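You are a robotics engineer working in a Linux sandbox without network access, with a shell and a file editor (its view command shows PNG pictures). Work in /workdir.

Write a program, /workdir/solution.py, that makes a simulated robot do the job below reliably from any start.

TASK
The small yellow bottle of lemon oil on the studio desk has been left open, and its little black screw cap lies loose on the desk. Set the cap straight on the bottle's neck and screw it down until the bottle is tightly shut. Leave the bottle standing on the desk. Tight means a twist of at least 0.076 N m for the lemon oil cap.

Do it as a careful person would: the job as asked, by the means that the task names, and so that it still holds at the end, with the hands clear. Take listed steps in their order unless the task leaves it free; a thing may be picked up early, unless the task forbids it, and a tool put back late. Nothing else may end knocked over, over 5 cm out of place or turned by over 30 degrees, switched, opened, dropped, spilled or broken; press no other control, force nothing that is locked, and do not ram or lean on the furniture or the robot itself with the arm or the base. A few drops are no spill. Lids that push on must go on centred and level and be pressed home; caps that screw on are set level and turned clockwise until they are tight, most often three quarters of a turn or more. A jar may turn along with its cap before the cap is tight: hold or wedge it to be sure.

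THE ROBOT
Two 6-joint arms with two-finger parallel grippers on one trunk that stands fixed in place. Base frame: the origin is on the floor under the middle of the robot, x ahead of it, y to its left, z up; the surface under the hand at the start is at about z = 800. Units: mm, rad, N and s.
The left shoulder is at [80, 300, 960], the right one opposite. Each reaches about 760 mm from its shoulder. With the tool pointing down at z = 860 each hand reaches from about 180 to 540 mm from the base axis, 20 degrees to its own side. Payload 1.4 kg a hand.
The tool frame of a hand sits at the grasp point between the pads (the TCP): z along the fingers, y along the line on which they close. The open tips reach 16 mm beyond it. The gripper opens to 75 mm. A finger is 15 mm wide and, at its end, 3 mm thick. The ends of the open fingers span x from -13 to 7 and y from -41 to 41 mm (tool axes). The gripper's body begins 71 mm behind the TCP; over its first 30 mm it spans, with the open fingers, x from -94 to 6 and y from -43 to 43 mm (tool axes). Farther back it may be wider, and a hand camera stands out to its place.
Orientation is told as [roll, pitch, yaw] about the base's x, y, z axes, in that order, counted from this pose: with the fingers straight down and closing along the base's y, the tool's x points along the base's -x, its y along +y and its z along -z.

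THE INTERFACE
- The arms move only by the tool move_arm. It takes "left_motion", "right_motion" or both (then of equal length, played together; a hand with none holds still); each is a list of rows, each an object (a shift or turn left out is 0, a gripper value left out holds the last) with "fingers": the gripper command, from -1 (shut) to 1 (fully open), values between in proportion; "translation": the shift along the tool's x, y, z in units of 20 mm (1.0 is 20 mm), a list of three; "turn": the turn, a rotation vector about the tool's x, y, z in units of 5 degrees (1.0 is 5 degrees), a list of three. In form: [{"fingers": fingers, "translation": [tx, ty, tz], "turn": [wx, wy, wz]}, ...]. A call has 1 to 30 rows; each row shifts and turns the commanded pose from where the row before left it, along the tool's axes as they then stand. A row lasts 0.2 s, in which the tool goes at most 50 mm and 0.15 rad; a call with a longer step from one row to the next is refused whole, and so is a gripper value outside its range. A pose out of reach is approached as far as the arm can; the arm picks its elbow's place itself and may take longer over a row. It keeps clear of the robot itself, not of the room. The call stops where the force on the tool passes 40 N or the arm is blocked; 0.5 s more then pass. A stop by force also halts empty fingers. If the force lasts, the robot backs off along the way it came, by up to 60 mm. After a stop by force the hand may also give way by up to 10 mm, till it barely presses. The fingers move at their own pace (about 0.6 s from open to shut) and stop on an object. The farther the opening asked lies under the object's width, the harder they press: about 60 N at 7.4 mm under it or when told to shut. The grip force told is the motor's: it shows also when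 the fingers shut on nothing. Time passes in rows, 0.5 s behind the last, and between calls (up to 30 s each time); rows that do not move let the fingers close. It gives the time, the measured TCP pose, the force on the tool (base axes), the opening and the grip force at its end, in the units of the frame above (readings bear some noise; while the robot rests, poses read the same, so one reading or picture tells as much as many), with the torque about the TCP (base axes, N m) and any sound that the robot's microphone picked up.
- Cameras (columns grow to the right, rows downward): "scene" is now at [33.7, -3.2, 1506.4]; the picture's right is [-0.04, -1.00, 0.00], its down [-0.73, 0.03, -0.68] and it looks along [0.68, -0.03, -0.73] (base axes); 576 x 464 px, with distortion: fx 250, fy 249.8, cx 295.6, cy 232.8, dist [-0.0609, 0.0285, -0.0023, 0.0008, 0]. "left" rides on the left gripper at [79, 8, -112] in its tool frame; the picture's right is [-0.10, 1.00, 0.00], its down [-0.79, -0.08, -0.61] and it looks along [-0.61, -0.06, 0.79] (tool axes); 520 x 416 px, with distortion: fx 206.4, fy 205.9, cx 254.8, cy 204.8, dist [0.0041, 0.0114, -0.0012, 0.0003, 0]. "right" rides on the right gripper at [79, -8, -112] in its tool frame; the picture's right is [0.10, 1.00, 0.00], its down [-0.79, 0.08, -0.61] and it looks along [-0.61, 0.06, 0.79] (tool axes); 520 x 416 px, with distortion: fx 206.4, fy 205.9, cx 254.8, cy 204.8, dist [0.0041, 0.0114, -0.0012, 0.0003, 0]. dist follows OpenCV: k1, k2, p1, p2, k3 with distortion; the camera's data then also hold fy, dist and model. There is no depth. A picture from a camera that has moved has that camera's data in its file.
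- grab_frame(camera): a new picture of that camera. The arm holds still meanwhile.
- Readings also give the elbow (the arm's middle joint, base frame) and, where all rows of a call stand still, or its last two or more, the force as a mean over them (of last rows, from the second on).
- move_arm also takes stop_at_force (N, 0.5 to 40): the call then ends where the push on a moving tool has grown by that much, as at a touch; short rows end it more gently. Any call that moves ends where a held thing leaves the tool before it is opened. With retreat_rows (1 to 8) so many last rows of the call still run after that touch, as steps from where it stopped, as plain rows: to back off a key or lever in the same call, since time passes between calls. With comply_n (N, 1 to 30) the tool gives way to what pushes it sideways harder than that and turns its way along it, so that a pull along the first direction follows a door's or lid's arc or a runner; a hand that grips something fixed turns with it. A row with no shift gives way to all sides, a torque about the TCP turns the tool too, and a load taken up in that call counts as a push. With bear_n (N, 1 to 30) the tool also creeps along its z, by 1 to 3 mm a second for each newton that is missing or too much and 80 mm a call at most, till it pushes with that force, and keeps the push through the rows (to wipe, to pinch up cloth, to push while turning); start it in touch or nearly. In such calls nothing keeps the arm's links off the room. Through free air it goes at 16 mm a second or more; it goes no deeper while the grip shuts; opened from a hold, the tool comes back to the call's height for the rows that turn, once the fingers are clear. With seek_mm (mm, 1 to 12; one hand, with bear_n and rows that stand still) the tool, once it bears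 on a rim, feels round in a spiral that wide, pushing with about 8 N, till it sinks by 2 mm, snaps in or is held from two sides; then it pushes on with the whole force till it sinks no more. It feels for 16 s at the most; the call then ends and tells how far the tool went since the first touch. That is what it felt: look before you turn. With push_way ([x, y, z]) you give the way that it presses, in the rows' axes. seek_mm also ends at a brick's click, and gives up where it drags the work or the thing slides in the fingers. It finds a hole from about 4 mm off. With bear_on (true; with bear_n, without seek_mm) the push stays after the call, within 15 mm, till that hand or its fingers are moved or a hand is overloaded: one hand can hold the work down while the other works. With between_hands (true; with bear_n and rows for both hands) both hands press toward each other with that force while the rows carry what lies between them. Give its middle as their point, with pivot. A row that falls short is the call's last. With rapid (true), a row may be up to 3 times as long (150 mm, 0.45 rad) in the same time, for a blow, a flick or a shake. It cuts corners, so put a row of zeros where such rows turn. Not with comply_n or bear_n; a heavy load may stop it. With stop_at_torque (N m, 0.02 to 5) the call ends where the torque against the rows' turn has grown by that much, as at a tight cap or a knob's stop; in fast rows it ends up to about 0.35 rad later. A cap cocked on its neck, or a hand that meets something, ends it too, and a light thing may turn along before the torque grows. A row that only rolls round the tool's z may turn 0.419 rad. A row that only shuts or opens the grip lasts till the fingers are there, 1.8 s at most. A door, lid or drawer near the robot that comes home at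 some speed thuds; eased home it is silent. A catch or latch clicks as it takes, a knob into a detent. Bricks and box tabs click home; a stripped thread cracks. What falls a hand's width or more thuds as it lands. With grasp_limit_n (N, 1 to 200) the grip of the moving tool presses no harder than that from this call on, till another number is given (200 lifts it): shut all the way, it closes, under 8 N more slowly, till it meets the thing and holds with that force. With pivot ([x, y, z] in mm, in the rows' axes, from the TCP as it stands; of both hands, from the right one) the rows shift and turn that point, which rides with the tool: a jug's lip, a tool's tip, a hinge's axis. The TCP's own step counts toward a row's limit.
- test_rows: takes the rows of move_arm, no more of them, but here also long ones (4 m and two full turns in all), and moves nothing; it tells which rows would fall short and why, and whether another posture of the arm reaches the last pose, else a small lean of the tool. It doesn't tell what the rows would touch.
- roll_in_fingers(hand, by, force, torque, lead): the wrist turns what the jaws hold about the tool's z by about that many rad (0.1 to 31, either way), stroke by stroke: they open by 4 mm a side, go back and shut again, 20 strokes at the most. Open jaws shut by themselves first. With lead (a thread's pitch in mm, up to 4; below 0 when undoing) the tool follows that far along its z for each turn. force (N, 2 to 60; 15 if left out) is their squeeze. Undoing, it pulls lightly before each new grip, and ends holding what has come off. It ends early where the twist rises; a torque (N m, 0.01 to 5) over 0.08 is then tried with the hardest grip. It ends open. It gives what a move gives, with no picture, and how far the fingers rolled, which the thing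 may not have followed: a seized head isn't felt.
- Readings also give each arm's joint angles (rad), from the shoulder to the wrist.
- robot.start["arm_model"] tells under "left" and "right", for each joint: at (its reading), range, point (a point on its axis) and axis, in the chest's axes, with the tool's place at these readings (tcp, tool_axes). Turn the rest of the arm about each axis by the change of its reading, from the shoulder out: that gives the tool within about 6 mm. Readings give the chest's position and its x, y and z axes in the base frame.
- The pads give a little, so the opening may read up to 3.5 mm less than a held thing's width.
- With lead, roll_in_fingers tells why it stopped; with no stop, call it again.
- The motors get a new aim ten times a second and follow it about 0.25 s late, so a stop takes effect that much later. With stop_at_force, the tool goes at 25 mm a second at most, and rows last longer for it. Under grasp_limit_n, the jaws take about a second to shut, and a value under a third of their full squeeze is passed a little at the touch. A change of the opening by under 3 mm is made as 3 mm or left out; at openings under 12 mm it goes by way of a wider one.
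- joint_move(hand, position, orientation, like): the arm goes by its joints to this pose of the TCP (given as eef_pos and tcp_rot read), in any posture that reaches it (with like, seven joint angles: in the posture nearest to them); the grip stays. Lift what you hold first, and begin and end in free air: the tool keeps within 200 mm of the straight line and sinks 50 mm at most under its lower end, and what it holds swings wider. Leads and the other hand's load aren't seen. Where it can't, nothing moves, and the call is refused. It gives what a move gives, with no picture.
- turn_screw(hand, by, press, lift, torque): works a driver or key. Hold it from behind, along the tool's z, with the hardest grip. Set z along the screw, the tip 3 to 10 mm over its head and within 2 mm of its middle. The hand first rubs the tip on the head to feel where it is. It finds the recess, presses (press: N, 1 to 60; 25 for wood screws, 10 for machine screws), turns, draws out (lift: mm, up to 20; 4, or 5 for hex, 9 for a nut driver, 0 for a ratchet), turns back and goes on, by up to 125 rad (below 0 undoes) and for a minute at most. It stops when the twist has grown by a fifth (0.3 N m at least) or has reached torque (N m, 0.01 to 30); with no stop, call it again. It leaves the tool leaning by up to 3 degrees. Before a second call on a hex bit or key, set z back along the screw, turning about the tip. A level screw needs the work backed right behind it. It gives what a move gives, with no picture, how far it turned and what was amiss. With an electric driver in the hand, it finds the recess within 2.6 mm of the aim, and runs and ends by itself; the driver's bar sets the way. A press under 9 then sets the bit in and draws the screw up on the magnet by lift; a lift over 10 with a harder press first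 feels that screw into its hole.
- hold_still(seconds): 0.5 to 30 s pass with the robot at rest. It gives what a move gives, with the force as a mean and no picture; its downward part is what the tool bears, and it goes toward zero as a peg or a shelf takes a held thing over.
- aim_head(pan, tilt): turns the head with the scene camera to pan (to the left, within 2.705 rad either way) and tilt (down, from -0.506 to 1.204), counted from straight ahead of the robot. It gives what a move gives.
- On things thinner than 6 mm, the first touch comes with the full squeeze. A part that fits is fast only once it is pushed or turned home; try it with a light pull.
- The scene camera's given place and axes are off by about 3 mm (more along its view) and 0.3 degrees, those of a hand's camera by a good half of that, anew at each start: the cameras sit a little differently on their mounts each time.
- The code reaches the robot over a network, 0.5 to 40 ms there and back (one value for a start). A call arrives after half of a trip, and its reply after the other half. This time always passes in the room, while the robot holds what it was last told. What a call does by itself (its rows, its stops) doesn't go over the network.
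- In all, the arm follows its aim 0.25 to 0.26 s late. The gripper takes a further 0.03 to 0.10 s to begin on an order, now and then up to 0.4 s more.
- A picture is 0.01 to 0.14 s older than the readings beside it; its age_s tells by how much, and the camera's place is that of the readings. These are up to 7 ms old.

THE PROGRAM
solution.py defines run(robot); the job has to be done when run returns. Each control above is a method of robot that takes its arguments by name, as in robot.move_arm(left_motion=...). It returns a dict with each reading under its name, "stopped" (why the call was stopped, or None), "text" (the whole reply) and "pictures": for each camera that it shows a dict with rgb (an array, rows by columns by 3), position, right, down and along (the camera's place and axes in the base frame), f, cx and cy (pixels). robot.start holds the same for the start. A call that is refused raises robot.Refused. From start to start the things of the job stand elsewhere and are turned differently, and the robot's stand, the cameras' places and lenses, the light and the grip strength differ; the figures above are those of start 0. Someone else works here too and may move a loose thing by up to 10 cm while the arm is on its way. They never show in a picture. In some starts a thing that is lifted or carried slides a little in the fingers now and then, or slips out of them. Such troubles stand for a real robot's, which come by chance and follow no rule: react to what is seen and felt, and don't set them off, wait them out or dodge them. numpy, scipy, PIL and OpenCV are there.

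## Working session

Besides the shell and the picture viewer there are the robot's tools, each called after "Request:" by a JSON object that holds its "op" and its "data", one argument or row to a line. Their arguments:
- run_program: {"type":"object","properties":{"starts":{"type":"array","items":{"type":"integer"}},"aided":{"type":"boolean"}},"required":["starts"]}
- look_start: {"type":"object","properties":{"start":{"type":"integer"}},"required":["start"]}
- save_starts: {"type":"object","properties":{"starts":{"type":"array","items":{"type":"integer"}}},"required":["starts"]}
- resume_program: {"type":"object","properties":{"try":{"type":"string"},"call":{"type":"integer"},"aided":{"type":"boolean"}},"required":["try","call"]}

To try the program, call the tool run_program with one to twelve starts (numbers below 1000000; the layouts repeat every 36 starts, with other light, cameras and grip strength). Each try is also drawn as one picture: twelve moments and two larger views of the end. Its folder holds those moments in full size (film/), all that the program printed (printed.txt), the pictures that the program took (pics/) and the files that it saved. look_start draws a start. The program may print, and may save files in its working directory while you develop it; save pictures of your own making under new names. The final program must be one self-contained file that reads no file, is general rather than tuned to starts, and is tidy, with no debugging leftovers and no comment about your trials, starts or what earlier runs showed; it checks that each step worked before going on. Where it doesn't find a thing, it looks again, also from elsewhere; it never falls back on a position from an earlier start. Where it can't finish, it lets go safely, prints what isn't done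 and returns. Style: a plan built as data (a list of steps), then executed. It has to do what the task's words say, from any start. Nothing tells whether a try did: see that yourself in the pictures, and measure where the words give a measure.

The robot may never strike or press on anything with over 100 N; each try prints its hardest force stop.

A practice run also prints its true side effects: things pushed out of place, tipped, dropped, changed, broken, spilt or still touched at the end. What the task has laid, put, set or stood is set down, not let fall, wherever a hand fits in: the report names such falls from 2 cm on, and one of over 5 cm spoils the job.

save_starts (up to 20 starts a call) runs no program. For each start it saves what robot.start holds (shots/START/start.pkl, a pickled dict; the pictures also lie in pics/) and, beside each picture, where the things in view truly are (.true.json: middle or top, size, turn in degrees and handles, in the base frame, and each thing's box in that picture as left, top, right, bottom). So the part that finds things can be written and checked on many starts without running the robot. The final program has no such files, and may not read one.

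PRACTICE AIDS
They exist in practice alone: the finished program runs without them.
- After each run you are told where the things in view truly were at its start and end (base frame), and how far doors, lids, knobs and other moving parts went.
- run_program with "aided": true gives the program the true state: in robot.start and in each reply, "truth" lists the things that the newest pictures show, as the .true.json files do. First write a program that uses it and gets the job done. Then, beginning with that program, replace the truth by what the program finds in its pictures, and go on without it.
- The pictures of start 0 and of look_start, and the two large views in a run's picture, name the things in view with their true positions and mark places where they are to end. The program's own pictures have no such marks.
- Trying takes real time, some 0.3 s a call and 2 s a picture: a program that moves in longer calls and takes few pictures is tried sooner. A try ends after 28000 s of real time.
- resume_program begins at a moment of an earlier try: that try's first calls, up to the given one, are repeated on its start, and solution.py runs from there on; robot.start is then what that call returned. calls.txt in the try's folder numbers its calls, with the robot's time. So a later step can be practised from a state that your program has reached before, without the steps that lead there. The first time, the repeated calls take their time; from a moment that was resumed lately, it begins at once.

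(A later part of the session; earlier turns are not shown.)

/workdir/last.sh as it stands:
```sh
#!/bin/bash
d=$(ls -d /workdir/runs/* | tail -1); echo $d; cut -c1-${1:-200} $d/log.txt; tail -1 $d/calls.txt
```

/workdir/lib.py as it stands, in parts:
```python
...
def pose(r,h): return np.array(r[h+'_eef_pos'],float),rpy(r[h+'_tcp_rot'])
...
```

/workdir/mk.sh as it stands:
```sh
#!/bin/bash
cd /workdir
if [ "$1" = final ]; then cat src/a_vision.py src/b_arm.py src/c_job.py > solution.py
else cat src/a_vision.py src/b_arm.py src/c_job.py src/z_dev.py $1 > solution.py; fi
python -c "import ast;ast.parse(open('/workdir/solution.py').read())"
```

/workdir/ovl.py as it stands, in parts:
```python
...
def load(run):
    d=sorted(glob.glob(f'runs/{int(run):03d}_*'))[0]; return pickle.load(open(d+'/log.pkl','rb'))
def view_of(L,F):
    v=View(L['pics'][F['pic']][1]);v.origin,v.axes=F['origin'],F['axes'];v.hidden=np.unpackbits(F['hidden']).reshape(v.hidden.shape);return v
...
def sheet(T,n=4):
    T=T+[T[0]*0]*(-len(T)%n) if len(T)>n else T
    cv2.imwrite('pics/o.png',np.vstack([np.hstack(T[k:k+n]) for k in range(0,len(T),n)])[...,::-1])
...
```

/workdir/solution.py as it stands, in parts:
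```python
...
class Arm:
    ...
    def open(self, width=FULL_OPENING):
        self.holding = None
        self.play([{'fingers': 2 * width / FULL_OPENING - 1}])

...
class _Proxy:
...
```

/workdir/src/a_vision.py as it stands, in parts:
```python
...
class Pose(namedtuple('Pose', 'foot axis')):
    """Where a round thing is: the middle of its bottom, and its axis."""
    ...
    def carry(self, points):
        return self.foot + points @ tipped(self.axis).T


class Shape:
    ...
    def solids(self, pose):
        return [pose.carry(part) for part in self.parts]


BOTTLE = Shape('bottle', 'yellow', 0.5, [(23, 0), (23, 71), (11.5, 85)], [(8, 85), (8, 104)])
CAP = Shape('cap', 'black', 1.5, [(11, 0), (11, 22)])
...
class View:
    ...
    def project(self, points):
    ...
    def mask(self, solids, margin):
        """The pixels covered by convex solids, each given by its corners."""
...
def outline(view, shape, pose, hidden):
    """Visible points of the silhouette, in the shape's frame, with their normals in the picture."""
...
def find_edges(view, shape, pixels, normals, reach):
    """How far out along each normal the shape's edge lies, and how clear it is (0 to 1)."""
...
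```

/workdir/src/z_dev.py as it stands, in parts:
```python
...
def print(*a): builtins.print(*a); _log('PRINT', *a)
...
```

```bash
cd /workdir; ./last.sh
```

```text
/workdir/runs/019_start13
== look over the desk @ 0
 pic0 @8 scene b[408, -105, 852] t0 y142 c[430, 40, 811] t0 y-90
    fit0 bottle [ 403.9 -102.4  800. ] ax[-0.  0.] q0.67
    fit1 cap [426.   42.8 800. ] ax[-0. -0.] q1.00
== stand the bottle within upright reach @ 8
 pic1 @15 right b[408, -105, 852] t0 y142 c[430, 40, 811] t0 y-90
    fit2 bottle [ 402.5 -100.1  787.8] ax[ 0.5 -5.4] q0.75
 pic2 @21 right b[408, -105, 852] t0 y142 c[430, 40, 811] t0 y-90
    fit3 bottle [ 406.9 -109.4  789.7] ax[3.5 1.7] q0.71
    fit4 bottle [419.9 -97.2 788.3] ax[-0.6 -2.7] q0.42
  grip @27-28 right [ 417.6 -103.5  834.2] w42.5 lev[-4.   3.7]
  lower @34-41 True [317.6  -6.1 860.5] F[ 1.1 -1.2 -1.3]
 pic3 @48 scene b[311, -9, 852] t0 y155 c[430, 40, 811] t0 y-90
    fit5 bottle [309.3  -5.7 800. ] ax[-0. -0.] q0.77
    fit6 cap [425.9  42.7 800. ] ax[-0. -0.] q1.00
== stand the cap within upright reach @ 48
 pic4 @54 left b[311, -9, 852] t0 y155 c[430, 40, 811] t0 y-90
    fit7 bottle [311.9 -17.3 797.5] ax[-1.   0.2] q0.75
 pic5 @56 left b[311, -9, 852] t0 y155 c[430, 40, 811] t0 y-90
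    fit8 cap [430.   34.6 797.8] ax[-0.2  0.7] q1.00
 pic6 @60 left b[311, -9, 852] t0 y155 c[430, 40, 811] t0 y-90
    fit9 cap [429.7  33.8 798.4] ax[-0.5  0.2] q1.00
  grip @69-70 left [428.6  34.7 820.8] w20.9 lev[ 1.  -0.2]
  lower @74-89 True [394.8  61.7 820.3] F[ 2.3 -1.2  0.7]
== pick the cap up @ 91
 pic7 @96 left b[311, -9, 852] t0 y155 c[396, 67, 811] t0 y-90
    fit10 bottle [311.2 -13.8 797.4] ax[ 0.  -0.3] q0.81
 pic8 @98 left b[311, -9, 852] t0 y155 c[396, 67, 811] t0 y-90
    fit11 cap [394.9  64.5 798.6] ax[-0.4  0.8] q1.00
 pic9 @104 left b[311, -9, 852] t0 y155 c[396, 67, 811] t0 y-90
    fit12 cap [394.6  64.2 798.2] ax[-0.7  0.8] q1.00
  grip @106-107 left [394.1  65.5 818.2] w20.9 lev[0.9 0.1]
== set the cap on the neck @ 107
 pic10 @113 left b[311, -9, 852] t0 y155 c[334, 3, 935] t1 y-25
    fit13 bottle [311.2 -13.8 797.3] ax[-0.5  0.4] q1.00
 pic11 @115 left b[311, -9, 852] t0 y155 c[334, 3, 935] t1 y-25
    fit14 cap [335.2   0.4 921.8] ax[ 0.6 -0.2] q1.00
  see_held_cap @115-115 tool [-3.7  0.6 20.3] tcp [332.4  -2.  942.1]
    fit15 bottle [310.  -12.8 797.5] ax[ 0. -0.] q1.00
 pic12 @128 left b[311, -9, 852] t0 y155 c[309, -10, 923] t1 y-25
    fit16 cap [309.9 -13.1 909.3] ax[ 0.1 -0. ] q1.00
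  see_held_cap @128-128 tool [-3.7  0.5 20.4] tcp [306.9 -15.3 929.7]
    fit17 bottle [310.  -12.2 797.6] ax[-0.1 -0.1] q0.99
 pic13 @140 left b[311, -9, 852] t0 y155 c[308, -10, 923] t0 y-25
    fit18 cap [310.3 -12.1 909.8] ax[0.2 0.2] q1.00
  see_held_cap @140-140 tool [-3.8  0.7 20.4] tcp [307.3 -14.5 930.2]
    fit19 bottle [310.9 -11.5 798. ] ax[-0.1 -0.1] q0.97
 pic14 @144 left b[311, -9, 852] t0 y155 c[308, -10, 923] t0 y-25
    fit20 cap [310.6 -11.9 910. ] ax[0.2 0.2] q1.00
  see_held_cap @144-144 tool [-3.8  0.8 20.2] tcp [307.6 -14.3 930.2]
    fit21 bottle [311.1 -11.3 798.2] ax[-0.1 -0. ] q0.98
 pic15 @155 left b[311, -9, 852] t0 y155 c[310, -9, 924] t0 y-25
    fit22 cap [311.5 -11.8 910.1] ax[0.1 0.1] q1.00
  see_held_cap @155-155 tool [-3.9  0.4 20.6] tcp [308.2 -14.  930.7]
    fit23 bottle [310.8 -11.6 797.4] ax[-0.  -0.2] q0.97
  lower @159-197 True [306.8 -14.4 919.7] F[-4.1  3.2 -1.7]
 pic16 @201 left b[311, -9, 852] t0 y155 c[310, -10, 928] t0 y-24
    fit24 cap [310.9 -12.5 913.9] ax[0.5 0.2] q1.00
  see_held_cap @201-201 tool [-4.1  0.5 18.4] tcp [307.6 -15.  932.3]
    fit25 bottle [310.3 -11.9 797.9] ax[-0.1 -0.1] q0.95
 pic17 @208 left b[311, -9, 852] t0 y155 c[309, -10, 924] t0 y-24
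    fit26 cap [310.4 -12.4 909.9] ax[0.2 0.5] q1.00
  see_held_cap @208-208 tool [-4.2  0.6 18.6] tcp [307.  -14.9 928.5]
    fit27 bottle [310.3 -12.2 798.2] ax[-0.1 -0. ] q0.93
  lower @208-215 True [307.  -15.4 936.3] F[-3.7  3.5 -2.3]
 pic18 @220 left b[311, -9, 852] t0 y155 c[309, -9, 927] t0 y-24
    fit28 cap [310.1 -11.9 913. ] ax[0.5 0.2] q1.00
  see_held_cap @220-220 tool [-4.2  0.6 18.7] tcp [306.7 -14.5 931.7]
    fit29 bottle [310.3 -12.2 797.8] ax[-0.1 -0.1] q1.00
 pic19 @235 left b[311, -9, 852] t0 y155 c[308, -10, 922] t0 y-24
    fit30 cap [309.7 -12.6 907.9] ax[0.7 0.3] q1.00
  see_held_cap @235-235 tool [-4.   0.4 18.4] tcp [306.4 -15.  926.3]
    fit31 bottle [310.3 -12.4 797.9] ax[-0.1 -0.1] q0.98
  lower @235-246 True [307.1 -15.2 930.9] F[-3.2  4.  -1.2]
 pic20 @249 left b[311, -9, 852] t0 y155 c[309, -11, 928] t0 y-24
    fit32 cap [310.5 -13.2 913.6] ax[0.4 0.5] q1.00
  see_held_cap @249-249 tool [-3.8  0.7 18.2] tcp [307.5 -15.5 931.8]
    fit33 bottle [309.9 -12.1 798. ] ax[-0.1 -0.1] q0.96
 pic21 @264 left b[311, -9, 852] t0 y155 c[308, -9, 923] t0 y-24
    fit34 cap [309.7 -12.  909. ] ax[0.5 0.4] q1.00
  see_held_cap @264-264 tool [-3.8  0.6 18.2] tcp [306.7 -14.3 927.2]
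    fit35 bottle [310.5 -11.9 798.1] ax[-0.1 -0.1] q0.96
 pic22 @271 left b[311, -9, 852] t0 y155 c[308, -10, 924] t0 y-24
    fit36 cap [310.3 -11.8 910. ] ax[0.5 0.4] q1.00
  see_held_cap @271-271 tool [-3.8  0.6 18.4] tcp [307.2 -14.2 928.4]
    fit37 bottle [310.7 -11.6 797.8] ax[-0.1 -0.1] q0.95
  lower @271-305 True [306.5 -12.3 919.5] F[-1.3  0.9 -0.9]
 pic23 @308 left b[311, -9, 852] t0 y155 c[310, -11, 929] t0 y-24
    fit38 cap [311.7 -12.6 915.1] ax[0.4 0.6] q1.00
  see_held_cap @308-308 tool [-4.   0.6 18.4] tcp [308.5 -14.9 933.5]
    fit39 bottle [310.7 -11.4 798. ] ax[-0.1 -0.1] q0.97
 pic24 @321 left b[311, -9, 852] t0 y155 c[309, -9, 924] t0 y-24
    fit40 cap [310.3 -11.4 910.1] ax[0.6 0.4] q1.00
  see_held_cap @321-321 tool [-3.8  0.5 18.2] tcp [307.3 -13.7 928.3]
    fit41 bottle [310.8 -11.8 797.9] ax[-0.1 -0.1] q1.00
 pic25 @336 left b[311, -9, 852] t0 y155 c[309, -10, 924] t0 y-24
    fit42 cap [311.2 -12.  910. ] ax[0.4 0.4] q1.00
  see_held_cap @336-336 tool [-4.4  0.4 18.5] tcp [307.5 -14.5 928.5]
    fit43 bottle [310.4 -11.9 797.6] ax[-0.1 -0.1] q0.97
 pic26 @351 left b[311, -9, 852] t0 y155 c[309, -9, 923] t0 y-24
    fit44 cap [310.  -12.2 909.3] ax[0.4 0.4] q1.00
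  see_held_cap @351-351 tool [-3.8  0.5 18.6] tcp [306.9 -14.5 927.9]
    fit45 bottle [310.4 -12.3 797.8] ax[-0.1 -0.1] q0.99
  lower @351-359 True [307.1 -14.  934.5] F[-5.7  5.8 -3.3]
 pic27 @364 left b[311, -9, 852] t0 y155 c[309, -9, 926] t0 y-24
    fit46 cap [310.  -12.  912.3] ax[0.5 0.3] q1.00
  see_held_cap @364-364 tool [-4.   0.5 18.5] tcp [306.7 -14.4 930.8]
    fit47 bottle [310.  -12.  797.7] ax[-0.  -0.1] q0.98
  lower @364-391 True [305.3 -13.2 919.3] F[-1.5  2.7 -1.3]
PRINT Could not set the cap on the neck: the cap does not go onto the neck.
393 315.8 s move_arm
```

View /workdir/runs/019_start13/film.png

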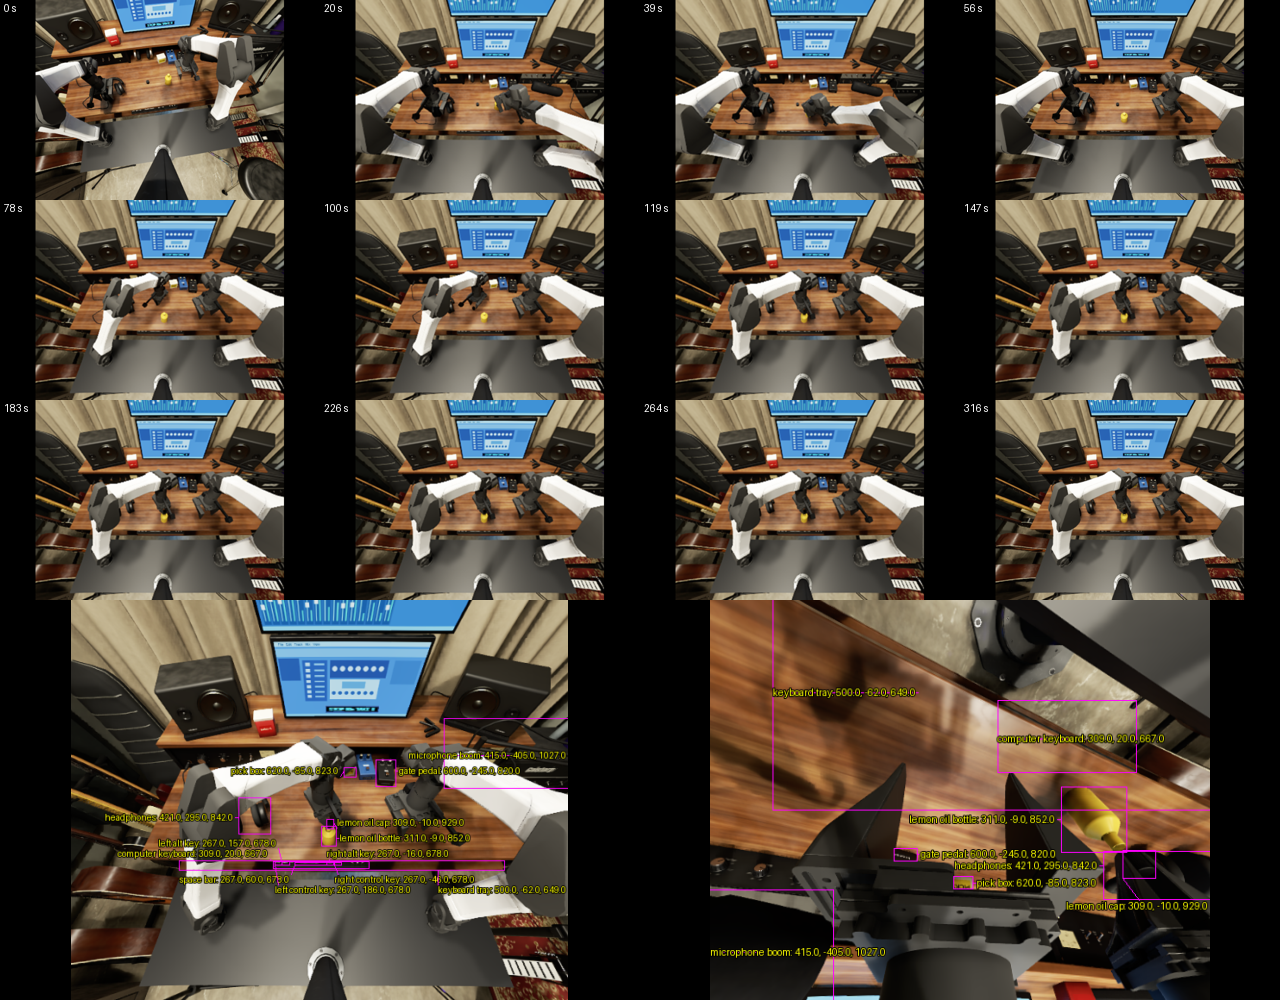

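```bash
cd /workdir; cat > o2.py <<'E'
import sys; from ovl import *
def both(L,idx,size=780,span=None,marks=True):
    F=L['fits'][idx[0]];v=view_of(L,F)
    al=np.vstack([v.project(np.vstack((BOTTLE if L['fits'][i]['shape']=='bottle' else CAP).solids(Pose(*L['fits'][i]['pose'])))) for i in idx])
    m=(al.min(0)+al.max(0))/2;k=size/(span or (np.ptp(al,axis=0).max()+16))
    M=np.array([[-k,0,size/2+k*m[0]],[0,-k,size/2+k*m[1]]]);im=cv2.warpAffine(v.rgb.astype(np.uint8),M,(size,size),flags=cv2.INTER_CUBIC)
    for i in idx if marks else []:
        F=L['fits'][i];sh=BOTTLE if F['shape']=='bottle' else CAP;pose=Pose(*F['pose']);hid=v.hidden|v.mask(F['covered'],2)
        P,N=outline(v,sh,pose,hid);uv=v.project(pose.carry(P));o,c=find_edges(v,sh,uv,N,2)
        for p in uv: cv2.circle(im,tuple(np.round(M@np.r_[p,1]).astype(int)),2,(0,120,255),-1)
        for p,w in zip(uv+o[:,None]*N,c):
            if w>.1: cv2.circle(im,tuple(np.round(M@np.r_[p,1]).astype(int)),2,(255,0,0),-1)
    return im
if __name__=='__main__':
    L=load(sys.argv[1]);idx=[int(x) for x in sys.argv[2].split(',')]
    sheet([both(L,idx,marks=False),both(L,idx)])
E
python o2.py 19 20,21
cat > mv.py <<'E'
import sys; from ovl import *
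np.set_printoptions(precision=1,suppress=True,linewidth=200)
from scipy.spatial.transform import Rotation as R
L=load(sys.argv[1]);a,b=int(sys.argv[2]),int(sys.argv[3])
for n,name,k,r in L['moves']:
    if a<=n<=b and name=='move_arm':
        s='left' if 'left_motion' in k else 'right';rows=k[s+'_motion']
        ax=R.from_euler('xyz',r[s+'_tcp_rot']).as_matrix()@np.diag([-1,1,-1])
        d=ax@sum(np.array(x.get('translation',[0,0,0])) for x in rows)*20
        print(n,s[0],'d',d,'p',np.array(r[s+'_eef_pos']),'rot',np.degrees(r[s+'_tcp_rot']),'F',np.array(r[s+'_ft_force']),'T',np.round(np.array(r[s+'_ft_torque'])*100).astype(int),'w',r[s+'_gripper_width'],{x:y for x,y in k.items() if 'motion' not in x} or '')
E
python mv.py 19 27 43;python mv.py 19 156 198
```

```text
27 r d [0.6 0.6 0.8] p [ 416.7 -104.3  833.7] rot [  7.7 -48.   24.3] F [ 0.1 -1.8  0.9] T [-2  6  3] w 74.9 
28 r d [0. 0. 0.] p [ 417.6 -103.5  834.2] rot [  7.8 -48.5  24.1] F [ 0.9 -0.2  1. ] T [-1  3 -1] w 42.5 {'grasp_limit_n': 30}
29 r d [ 0.9  0.4 20. ] p [ 407.9 -109.   839. ] rot [  7.7 -45.6  24.1] F [-0.3  0.6 -6.7] T [10 -7  0] w 42.5 
30 r d [ 9.1  5.2 15.7] p [ 416.8 -103.7  853. ] rot [  7.7 -48.   24.1] F [ 0.2 -0.6 -2.9] T [2 1 4] w 42.5 
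31 r d [-35.4  30.   -0.1] p [389.1 -69.5 860.5] rot [  7.9 -50.2  29.5] F [ 2.9  1.3 -2.5] T [-1 -1  1] w 42.1 
32 r d [-41.2  27.5  -7. ] p [356.3 -36.1 860.6] rot [  8.  -50.8  35.7] F [ 3.5  1.  -0.3] T [-6 10  1] w 42.1 
33 r d [-42.1  25.8  -6.7] p [319.5  -4.8 860.9] rot [  8.2 -51.8  42.5] F [ 0.6 -1.2 -1.5] T [ 0 -8  3] w 42.1 
34 r d [  0.1   0.2 -10. ] p [321.8  -1.6 860.1] rot [  8.7 -52.9  42.2] F [ 0.5 -2.1  5. ] T [-12  10  -2] w 42.1 
35 r d [-2.3 -3.2 -0.3] p [321.9  -1.9 860.2] rot [  8.5 -53.   42.3] F [2.1 0.  2.8] T [-1  7  2] w 42.1 
36 r d [-2.4 -2.9 -0.2] p [320.4  -3.  860.4] rot [  8.4 -52.5  42.4] F [ 2.4  1.1 -1.1] T [ 15 -12  -1] w 42.1 
37 r d [-0.9 -1.8 -0.4] p [319.6  -3.8 860.2] rot [  8.3 -51.9  42.5] F [ 1.2 -0.3  0.2] T [ 12 -13  -4] w 42.1 
38 r d [-0.1 -1.  -2.1] p [319.7  -4.  860. ] rot [  8.3 -51.9  42.5] F [1.5 0.8 2.2] T [ 6 -9 -3] w 42.1 
39 r d [-0.2 -0.8 -2.4] p [320.   -4.3 859.9] rot [  8.3 -52.   42.5] F [1.3 1.6 4.2] T [-3  5 -4] w 42.1 
40 r d [-0.5 -0.5 -2.5] p [319.8  -4.2 859.8] rot [  8.3 -52.1  42.5] F [ 0.3 -0.1  5. ] T [-6 -4 -6] w 42.1 
41 r d [0.1 0.1 7.5] p [317.6  -6.1 860.5] rot [  8.  -51.2  42.7] F [ 1.1 -1.2 -1.3] T [ 17 -18   5] w 42.1 
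42 r d [0. 0. 0.] p [309.2 -14.7 850.6] rot [  7.8 -47.7  43. ] F [-0.1  0.5  0.7] T [10 -8  1] w 74.9 
43 r d [-18.5 -21.3  53. ] p [285.7 -41.4 893.6] rot [  7.6 -45.8  43.2] F [ 2.1  1.8 -2.8] T [ 5 -5 -1] w 74.9 
156 l d [-0.7 -0.2 -0.6] p [307.7 -14.5 930.9] rot [-1.  -1.3 28.8] F [ 1.6 -2.3  2. ] T [2 4 1] w 20.9 
157 l d [-0.2  0.3 -0.8] p [307.9 -13.8 929.9] rot [-0.9 -1.3 28.8] F [-1.6  1.9  0. ] T [ 1 -2  4] w 20.9 
158 l d [-0.4 -0.4  0.2] p [307.9 -14.1 930.1] rot [-1.  -1.2 28.5] F [-0.2 -0.1  0.5] T [3 1 4] w 20.9 
159 l d [-0.4 -0.1 -0. ] p [307.6 -14.4 930.1] rot [-1.  -1.2 28.5] F [ 1.4 -0.3  0.2] T [ 5 -2  0] w 20.9 
160 l d [-0.7 -0.3 -0.1] p [306.4 -14.  928.6] rot [-0.5 -1.  28.8] F [1.5 0.5 0.5] T [ 7 -5 -1] w 20.9 
161 l d [ 0.5 -0.6 -0.1] p [307.2 -14.5 928.7] rot [-0.7 -1.1 28.8] F [0.2 0.1 0. ] T [ 2  2 -1] w 20.9 
162 l d [-0.3 -0.1 -0.8] p [306.9 -14.7 924.8] rot [-0.8 -1.  28.7] F [ 2.4 -1.1  0.3] T [-1  1 -4] w 20.9 
163 l d [-0.   0.1 -1.2] p [307.  -14.9 924.7] rot [-0.9 -1.  28.7] F [ 1.3 -1.7  1. ] T [6 1 2] w 20.9 
164 l d [-0.1  0.3 -1. ] p [307.5 -14.2 923.1] rot [-0.9 -1.  28.7] F [ 2.8 -4.2  2.1] T [11  0  4] w 20.9 
165 l d [-0.6 -0.4 -0.1] p [306.7 -15.1 923. ] rot [-1.  -1.  28.5] F [ 1.5 -2.7  1.2] T [6 0 0] w 20.9 
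166 l d [ 0.2  0.5 -0.3] p [306.8 -15.  922.8] rot [-0.9 -1.1 28.5] F [ 1.7 -1.9  1.1] T [3 5 0] w 20.9 
167 l d [ 0.1  0.4 -0.7] p [306.7 -15.  922.9] rot [-0.9 -1.  28.5] F [ 0.9 -1.5  1.5] T [ 4  3 -4] w 20.9 
168 l d [ 0.2  0.4 -0.6] p [306.8 -14.8 922.5] rot [-0.9 -1.1 28.5] F [ 2.8 -1.3  0.7] T [ 3  5 -3] w 20.9 
169 l d [ 0.1  0.2 -1.2] p [306.1 -13.9 919.6] rot [-0.7 -1.  28.8] F [ 3.6 -2.9  1.3] T [ 3  0 -5] w 20.9 
170 l d [ 0.8 -0.7 -0.1] p [306.  -14.1 919.6] rot [-0.8 -1.  28.8] F [ 2.8 -3.6  1.8] T [10  2  1] w 20.9 
171 l d [ 0.9 -0.5 -0.1] p [306.3 -13.9 919.5] rot [-0.8 -1.  28.8] F [ 0.8  0.5 -0.4] T [3 0 2] w 20.9 
172 l d [ 0.6 -0.7 -0.1] p [307.3 -15.  919.6] rot [-1.2 -1.3 28.8] F [ 3.2 -3.   0.9] T [ 6  4 -2] w 20.9 
173 l d [-0.4  0.4 -0.2] p [306.2 -14.3 919.8] rot [-0.9 -1.1 28.5] F [-2.9  3.4 -1.1] T [-1  0  2] w 20.9 
174 l d [ 0.7 -0.3 -0.1] p [306.6 -14.3 919.9] rot [-0.9 -1.1 28.5] F [-2.5  3.3 -1.7] T [-1 -1  5] w 20.9 
175 l d [ 0.3 -0.3 -0.4] p [306.8 -14.1 919.9] rot [-0.9 -1.3 28.6] F [-2.5  3.4 -0.7] T [-4  7  1] w 20.9 
176 l d [ 0.1 -0.5 -0.1] p [307.  -14.3 920. ] rot [-0.9 -1.1 28.9] F [-1.8  3.  -1.3] T [ 0 -2 -3] w 20.9 
177 l d [-0.1 -0.3 -0.7] p [306.8 -15.1 920. ] rot [-1.  -1.2 28.7] F [-4.9  6.8 -2.2] T [-8 -1  3] w 20.9 
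178 l d [ 0.1  0.5 -0.4] p [307.5 -14.7 919.4] rot [-1.  -1.2 28.9] F [-0.4  0.4 -0.2] T [2 1 4] w 20.9 
179 l d [-0.6  0.1 -0.1] p [307.7 -15.2 919.5] rot [-1.2 -1.1 28.5] F [-0.2  1.6 -0.2] T [ 5 -3  4] w 20.9 
180 l d [-0.8  0.6 -0.1] p [306.9 -15.5 919.6] rot [-1.2 -1.1 28.5] F [ 1.  -0.1  1. ] T [ 1 -1 -5] w 20.9 
181 l d [-0.   0.9 -0.1] p [306.6 -14.3 919.6] rot [-0.6 -1.  28.5] F [-3.1  3.3 -2.6] T [ 2 -2  1] w 20.9 
182 l d [ 0.3 -0.3 -0.4] p [307.4 -15.3 919.9] rot [-0.9 -1.1 28.5] F [ 2.9 -1.8  1.6] T [ 1  6 -2] w 20.9 
183 l d [-0.5  0.6 -0.1] p [307.5 -15.6 919.5] rot [-1.  -1.1 28.8] F [ 1.1 -1.2  1.5] T [ 1  3 -3] w 20.9 
184 l d [-0.6  1.  -0.1] p [307.6 -15.5 919.5] rot [-1.  -1.1 28.8] F [ 3.5 -3.7  2.4] T [ 9  2 -1] w 20.9 
185 l d [-0.7  0.9 -0.1] p [307.5 -15.3 919.6] rot [-1.3 -1.2 28.8] F [ 3.7 -3.8  3.4] T [ 6 -3 -2] w 20.9 
186 l d [-0.6  0.7 -0.1] p [306.7 -15.4 919.8] rot [-1.2 -1.1 28.7] F [ 5.  -4.4  1.4] T [ 0 -6 -1] w 20.9 
187 l d [ 0.2  0.8 -0.1] p [307.1 -14.5 919.4] rot [-1.1 -1.2 28.7] F [-0.4  0.4  0. ] T [-1 -1  3] w 20.9 
188 l d [-0.2 -0.1 -1. ] p [306.6 -14.  919.5] rot [-1.  -1.1 28.7] F [ 1.2 -0.9  1.3] T [-6  4  3] w 20.9 
189 l d [ 0.3 -0.6 -0.1] p [306.2 -14.3 919.3] rot [-0.9 -1.1 28.6] F [ 0.4 -0.7  1.5] T [-6  4  0] w 20.9 
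190 l d [ 0.7 -0.3 -0.1] p [306.9 -13.6 919.4] rot [-0.9 -1.  28.8] F [-0.6 -0.4  0.9] T [ 1 -2 -5] w 20.9 
191 l d [-0.  -1.  -0.1] p [306.  -14.5 919.1] rot [-0.9 -1.1 28.7] F [-2.5  3.   0.1] T [-1 -2  3] w 20.9 
192 l d [ 0.9 -0.1 -0.1] p [306.3 -14.2 919.1] rot [-0.8 -1.  28.7] F [-3.9  3.8  0. ] T [ 0 -3  3] w 20.9 
193 l d [ 0.6 -0.4 -0.1] p [306.3 -14.  919.1] rot [-0.6 -1.  28.5] F [-3.3  3.7 -0.2] T [-1  2  1] w 20.9 
194 l d [ 0.6 -0.6 -0.1] p [306.2 -14.3 919.1] rot [-0.6 -1.1 28.4] F [-3.1  3.4  0.1] T [-3  4  0] w 20.9 
195 l d [ 0.7 -0.3 -0.1] p [306.9 -14.5 919.1] rot [-0.7 -1.  28.5] F [-1.1  1.6  0.2] T [2 2 2] w 20.9 
196 l d [-0.  -0.2 -1.2] p [307.1 -15.  919.2] rot [-0.9 -1.1 28.6] F [-0.1  0.4  2.8] T [ 3 -7 -6] w 20.9 
197 l d [ 0.  -0.   6.4] p [306.8 -14.4 919.7] rot [-0.7 -1.  28.7] F [-4.1  3.2 -1.7] T [-2 -3 -2] w 20.9 
198 l d [ 0.1 -0.3 13.8] p [307.3 -15.  930.1] rot [-0.7 -1.2 28.6] F [ 0.1  0.9 -2.2] T [-2 -2  1] w 20.9 
```

View /workdir/pics/o.png

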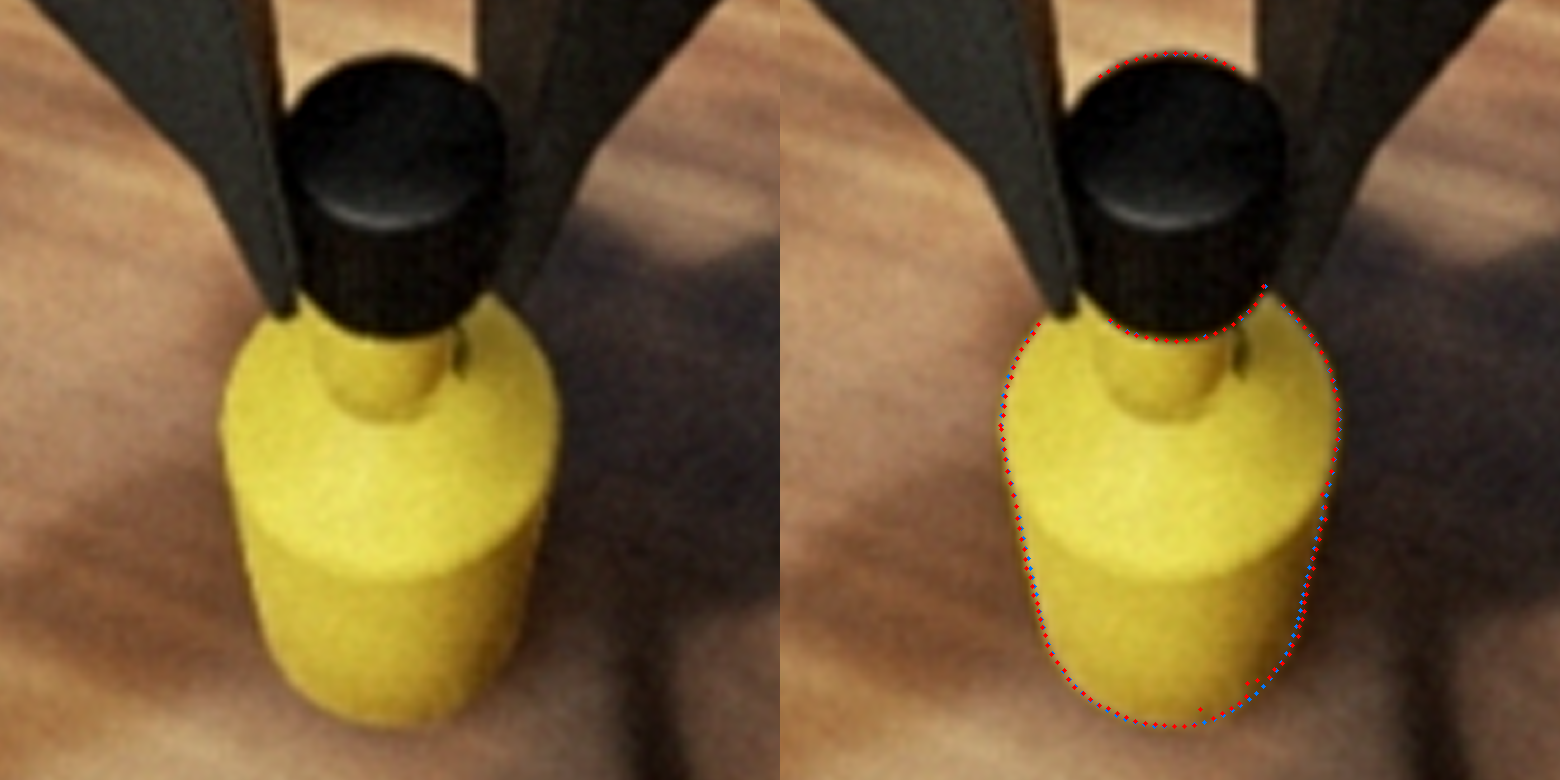

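```bash
cd /workdir; grep -n "seek_mm" e*.py lib.py | cut -c1-220; grep -l seek_mm runs/*/solution.py 2>/dev/null; ls runs; ls runs/019_start13 runs/019_start13/film; cat > x1.py <<'E'
def run(robot):
    r=_Proxy(robot)
    for cam in ('right','scene'):
        r.grab_frame(camera=cam)
    pickle.dump(_L, open('log.pkl', 'wb'))
E
./mk.sh x1.py
```

```text
003_start0
004_start21
005_start27
006_start13
007_start13
008_start13
009_start13
010_start13
011_start13
012_start13
013_start13
014_start13
015_start13
016_start13
017_start13
018_start13
019_start13
runs/019_start13:
calls.txt
film
film.png
log.pkl
log.txt
pics
printed.txt
solution.py

runs/019_start13/film:
00_0s.png
01_20s.png
02_39s.png
03_56s.png
04_78s.png
05_100s.png
06_119s.png
07_147s.png
08_183s.png
09_226s.png
10_264s.png
11_316s.png
```

Request:
{"op": "resume_program", "data": {
  "try": "019_start13",
  "call": 33,
  "aided": true
}}

```text
start 13: the program ran to its end; ended at 40 s after 2 calls; force stops 0; side effects: lemon oil is still touched; picture: runs/020_start13/film.png
truly, at the start (base frame, mm): lemon oil bottle middle [408.0, -105.0, 852.0], turned 142.0 degrees; headphones middle [421.0, 295.0, 842.0], turned -70.0 degrees; headphone lead middle [395.0, 473.0, 808.0]; chorus pedal footswitch middle [596.0, -167.0, 847.0], slid to -0.0 (shut 0.0, open 4.0); gate pedal middle [600.0, -245.0, 820.0], turned -95.0 degrees; microphone boom middle [415.0, -405.0, 1027.0], turned to -0.0 degrees (shut -5.0, open 45.0); left control key middle [267.0, 186.0, 678.0], slid to -0.0 (shut 0.0, open 2.0); gate pedal level knob middle [635.0, -233.0, 848.0], turned to 108.0 degrees (shut 0.0, open 270.0); gate pedal depth knob middle [633.0, -263.0, 848.0], turned to 108.0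 degrees (shut 0.0, open 270.0); left alt key middle [267.0, 157.0, 678.0], slid to -0.0 (shut 0.0, open 2.0); chorus pedal middle [630.0, -165.0, 820.0], turned -86.0 degrees; pick box lid middle [620.0, -85.0, 849.0], turned -78.0 degrees; preamp power switch middle [632.0, -340.0, 911.0], turned to 38.0 degrees (shut 0.0, open 38.0); lemon oil cap middle [430.0, 40.0, 811.0], turned -90.0 degrees; pick box middle [620.0, -85.0, 823.0], turned -78.0 degrees; chorus pedal depth knob middle [665.0, -178.0, 848.0], turned to 108.0 degrees (shut 0.0, open 270.0)
truly, at the end (base frame, mm): lemon oil bottle middle [314.0, -7.0, 852.0], turned 154.0 degrees; lemon oil cap middle [430.0, 40.0, 811.0], turned -90.0 degrees; headphones middle [421.0, 295.0, 842.0], turned -70.0 degrees; right alt key middle [267.0, -16.0, 678.0], slid to -0.0 (shut 0.0, open 2.0); computer keyboard middle [309.0, 20.0, 667.0], turned -90.0 degrees; right control key middle [267.0, -46.0, 678.0], slid to -0.0 (shut 0.0, open 2.0); space bar middle [267.0, 60.0, 678.0], slid to -0.0 (shut 0.0, open 2.0); left alt key middle [267.0, 157.0, 678.0], slid to -0.0 (shut 0.0, open 2.0); left control key middle [267.0, 186.0, 678.0], slid to -0.0 (shut 0.0, open 2.0); headphone lead middle [395.0, 473.0, 808.0]; keyboard tray middle [500.0, -62.0, 649.0], slid to 0.0 (shut 0.0, open 260.0); pick box lid middle [620.0, -85.0, 849.0], turned -78.0 degrees; pick box middle [620.0, -85.0, 823.0], turned -78.0 degrees; chorus pedal footswitch middle [596.0, -167.0, 847.0], slid to -0.0 (shut 0.0, open 4.0); chorus pedal middle [630.0, -165.0, 820.0], turned -86.0 degrees; chorus pedal level knob middle [663.0, -148.0, 848.0], turned to 108.0 degrees (shut 0.0, open 270.0)
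truly, parts that move: chorus pedal footswitch slides from 0 (shut) to 4 (open) mm: -0 at the start, -0 to -0 on the way, -0 at the end; microphone boom turns from -5 (shut) to 45 (open) degrees: -0 at the start, -0 to -0 on the way, -0 at the end; left control key slides from 0 (shut) to 2 (open) mm: -0 at the start, -0 to -0 on the way, -0 at the end; gate pedal level knob turns from 0 (shut) to 270 (open) degrees: 108 at the start, 108 to 108 on the way, 108 at the end; gate pedal depth knob turns from 0 (shut) to 270 (open) degrees: 108 at the start, 108 to 108 on the way, 108 at the end; left alt key slides from 0 (shut) to 2 (open) mm: -0 at the start, -0 to -0 on the way, -0 at the end; preamp power switch turns from 0 (shut) to 38 (open) degrees: 38 at the start, 38 to 38 on the way, 38 at the end; chorus pedal depth knob turns from 0 (shut) to 270 (open) degrees: 108 at the start, 108 to 108 on the way, 108 at the end
```

```bash
cd /workdir; ./last.sh; cat > pp.py <<'E'
import sys; from ovl import *
T=[]
for a in sys.argv[1:]:
    run,idx=a.split(':');L=load(run)
    for i in idx.split(','):
        cam,p,t=L['pics'][int(i)];im=p['rgb']
        if cam!='scene': im=im[::-1,::-1]
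        im=cv2.resize(im,(520,416));cv2.putText(im,f'{run}:{i}',(3,14),0,.5,(255,0,255),1);T.append(im)
sheet(T,3)
E
python pp.py 19:1,2 20:0
```

```text
/workdir/runs/020_start13
 pic0 @1 right b[314, -7, 852] t1 y154 c[430, 40, 811] t0 y-90
 pic1 @2 scene b[314, -7, 852] t1 y154 c[430, 40, 811] t0 y-90
35 40.4 s grab_frame
```

View /workdir/pics/o.png

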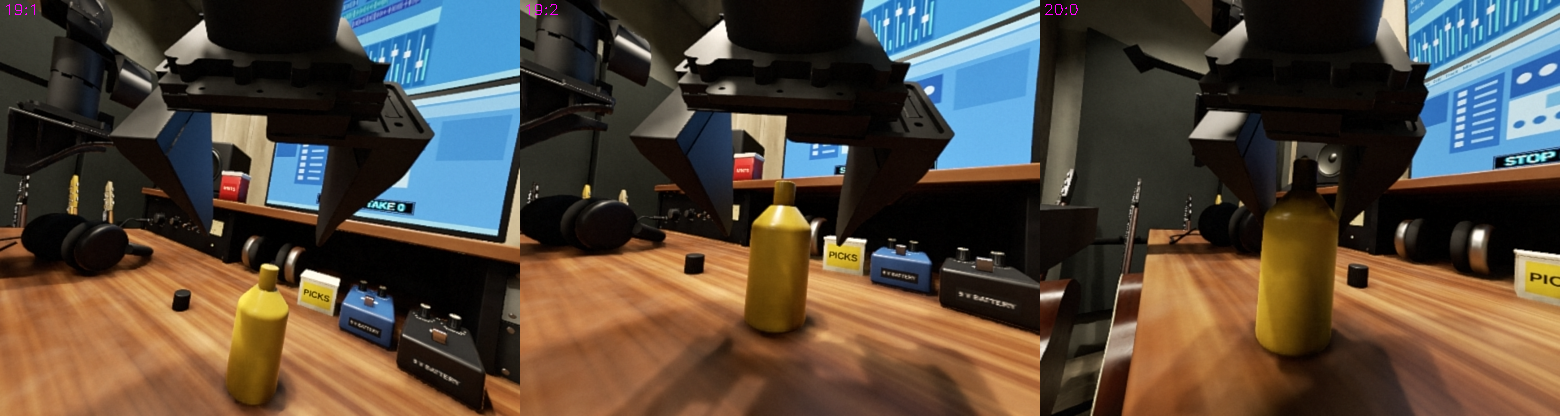

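Request:
{"op": "resume_program", "data": {
  "try": "019_start13",
  "call": 30,
  "aided": true
}}

```text
start 13: the program ran to its end; ended at 35 s after 2 calls; force stops 0; side effects: lemon oil is still touched; picture: runs/021_start13/film.png
truly, at the start (base frame, mm): lemon oil bottle middle [408.0, -105.0, 852.0], turned 142.0 degrees; headphones middle [421.0, 295.0, 842.0], turned -70.0 degrees; headphone lead middle [395.0, 473.0, 808.0]; chorus pedal footswitch middle [596.0, -167.0, 847.0], slid to -0.0 (shut 0.0, open 4.0); gate pedal middle [600.0, -245.0, 820.0], turned -95.0 degrees; microphone boom middle [415.0, -405.0, 1027.0], turned to -0.0 degrees (shut -5.0, open 45.0); left control key middle [267.0, 186.0, 678.0], slid to -0.0 (shut 0.0, open 2.0); gate pedal level knob middle [635.0, -233.0, 848.0], turned to 108.0 degrees (shut 0.0, open 270.0); gate pedal depth knob middle [633.0, -263.0, 848.0], turned to 108.0 degrees (shut 0.0, open 270.0); left alt key middle [267.0, 157.0, 678.0], slid to -0.0 (shut 0.0, open 2.0); chorus pedal middle [630.0, -165.0, 820.0], turned -86.0 degrees; pick box lid middle [620.0, -85.0, 849.0], turned -78.0 degrees; preamp power switch middle [632.0, -340.0, 911.0], turned to 38.0 degrees (shut 0.0, open 38.0); lemon oil cap middle [430.0, 40.0, 811.0], turned -90.0 degrees; pick box middle [620.0, -85.0, 823.0], turned -78.0 degrees; chorus pedal depth knob middle [665.0, -178.0, 848.0], turned to 108.0 degrees (shut 0.0, open 270.0)
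truly, at the end (base frame, mm): lemon oil bottle middle [408.0, -107.0, 870.0], turned 142.0 degrees; lemon oil cap middle [430.0, 40.0, 811.0], turned -90.0 degrees; headphones middle [421.0, 295.0, 842.0], turned -70.0 degrees; chorus pedal footswitch middle [596.0, -167.0, 847.0], slid to -0.0 (shut 0.0, open 4.0); pick box lid middle [620.0, -85.0, 849.0], turned -78.0 degrees; gate pedal footswitch middle [566.0, -242.0, 847.0], slid to -0.0 (shut 0.0, open 4.0); pick box middle [620.0, -85.0, 823.0], turned -78.0 degrees; chorus pedal middle [630.0, -165.0, 820.0], turned -86.0 degrees; keyboard tray middle [500.0, -62.0, 649.0], slid to 0.0 (shut 0.0, open 260.0); gate pedal middle [600.0, -245.0, 820.0], turned -95.0 degrees; right control key middle [267.0, -46.0, 678.0], slid to -0.0 (shut 0.0, open 2.0); right alt key middle [267.0, -16.0, 678.0], slid to -0.0 (shut 0.0, open 2.0); chorus pedal level knob middle [663.0, -148.0, 848.0], turned to 108.0 degrees (shut 0.0, open 270.0); computer keyboard middle [309.0, 20.0, 667.0], turned -90.0 degrees; gate pedal level knob middle [635.0, -233.0, 848.0], turned to 108.0 degrees (shut 0.0, open 270.0); chorus pedal depth knob middle [665.0, -178.0, 848.0], turned to 108.0 degrees (shut 0.0, open 270.0)
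truly, parts that move: chorus pedal footswitch slides from 0 (shut) to 4 (open) mm: -0 at the start, -0 to -0 on the way, -0 at the end; microphone boom turns from -5 (shut) to 45 (open) degrees: -0 at the start, -0 to -0 on the way, -0 at the end; left control key slides from 0 (shut) to 2 (open) mm: -0 at the start, -0 to -0 on the way, -0 at the end; gate pedal level knob turns from 0 (shut) to 270 (open) degrees: 108 at the start, 108 to 108 on the way, 108 at the end; gate pedal depth knob turns from 0 (shut) to 270 (open) degrees: 108 at the start, 108 to 108 on the way, 108 at the end; left alt key slides from 0 (shut) to 2 (open) mm: -0 at the start, -0 to -0 on the way, -0 at the end; preamp power switch turns from 0 (shut) to 38 (open) degrees: 38 at the start, 38 to 38 on the way, 38 at the end; chorus pedal depth knob turns from 0 (shut) to 270 (open) degrees: 108 at the start, 108 to 108 on the way, 108 at the end
```

```bash
cd /workdir; ./last.sh; python pp.py 21:0 20:0; cat e3.py | cut -c1-200 | head -50; python mv.py 18 26 30
```

```text
/workdir/runs/021_start13
 pic0 @1 right b[408, -107, 870] t1 y142 c[430, 40, 811] t0 y-90
 pic1 @2 scene b[408, -107, 870] t1 y142 c[430, 40, 811] t0 y-90
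32 35.1 s grab_frame
def run(robot):
    x=X(robot)
    b=np.array([408,-105.]);c=np.array([430,40.]);W=np.array([340,-40.])
    robot.aim_head(pan=0,tilt=1.1)
    x.go('right',[300,-210,930],ori(15,0))
    yaw=np.degrees(np.arctan2(b[1]+300,b[0]-60));u=np.array([np.cos(np.radians(yaw)),np.sin(np.radians(yaw)),0])
    R=ori(yaw,50);G=np.r_[b,850]
    settle(x,'right',G-60*u+[0,0,15],R,2);x.snap('right','pre')
    settle(x,'right',G,R,1.5);x.snap('right','at')
    x.raw('right',[{'fingers':-1}],'shut',grasp_limit_n=15);x.snap('right','shut')
    settle(x,'right',G+[0,0,12],R,2);x.snap('right','lift')
    yaw=np.degrees(np.arctan2(W[1]+300,W[0]-60));u=np.array([np.cos(np.radians(yaw)),np.sin(np.radians(yaw)),0]);R=ori(yaw,50);G=np.r_[W,850]
    settle(x,'right',G+[0,0,12],R,2);x.snap('right','moved')
    for k in (8,4,0,-3): x.go('right',G+[0,0,k],R,'down')
    x.snap('right','down')
    x.raw('right',[{'fingers':1}],'open')
    x.go('right',G-70*u+[0,0,20],R)
    settle(x,'right',np.r_[W[0]-30,W[1]-85,915],ori(70,35),2);x.snap('right','obs')
    x.go('left',[306,300,960],ori(0,0))
    yaw=np.degrees(np.arctan2(c[1]-300,c[0]-60));R=ori(yaw,0)
    x.go('left',[380,140,960],R,fingers=.2)
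    settle(x,'left',np.r_[c,870],R,1.5);x.snap('left','over')
    settle(x,'left',np.r_[c,824],R,1);x.snap('left','at')
    x.raw('left',[{'fingers':-1}],'shut',grasp_limit_n=20);x.snap('left','shut')
    x.go('left',np.r_[c,950],R);x.snap('left','up')
    t=truth(x,'right')
    R=ori(-35,0)
    settle(x,'left',np.r_[t['bottle']['centre'][:2],940],R,1);x.snap('left','above');t=truth(x,'right');print(t)
    x.save()
26 r d [ 0.9 -0.6  1.3] p [ 416.1 -104.6  832.9] rot [  8.3 -49.5  23.7] F [ 2.8  0.8 -2.3] T [5 0 4] w 74.9 
27 r d [0. 0. 0.] p [ 416.2 -104.2  833.1] rot [  8.4 -49.6  23.7] F [ 1.2 -0.4  0.2] T [-3 11 -5] w 42.5 {'grasp_limit_n': 30}
28 r d [ 0.6  0.3 20. ] p [ 407.4 -108.9  842.5] rot [  8.3 -47.6  23.8] F [ 0.5  0.2 -4. ] T [ 5 -5  2] w 42.5 
29 r d [ 8.5  4.6 10.9] p [ 415.2 -105.6  852.6] rot [  8.5 -49.2  23.6] F [-2.5  0.  -4.5] T [ 5 -4 -5] w 42.5 
30 r d [-34.8  30.9  -0.4] p [387.6 -71.8 856.4] rot [  7.9 -50.5  29.2] F [ 2.1  1.1 -3. ] T [2 1 7] w 41.4 
```

View /workdir/pics/o.png

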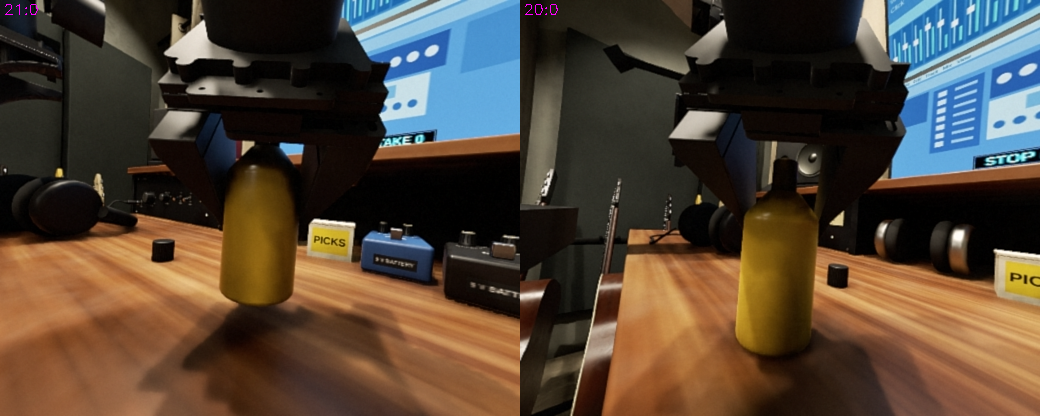

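```bash
cd /workdir; python o2.py 19 14,15
```

```text
(no output)
```

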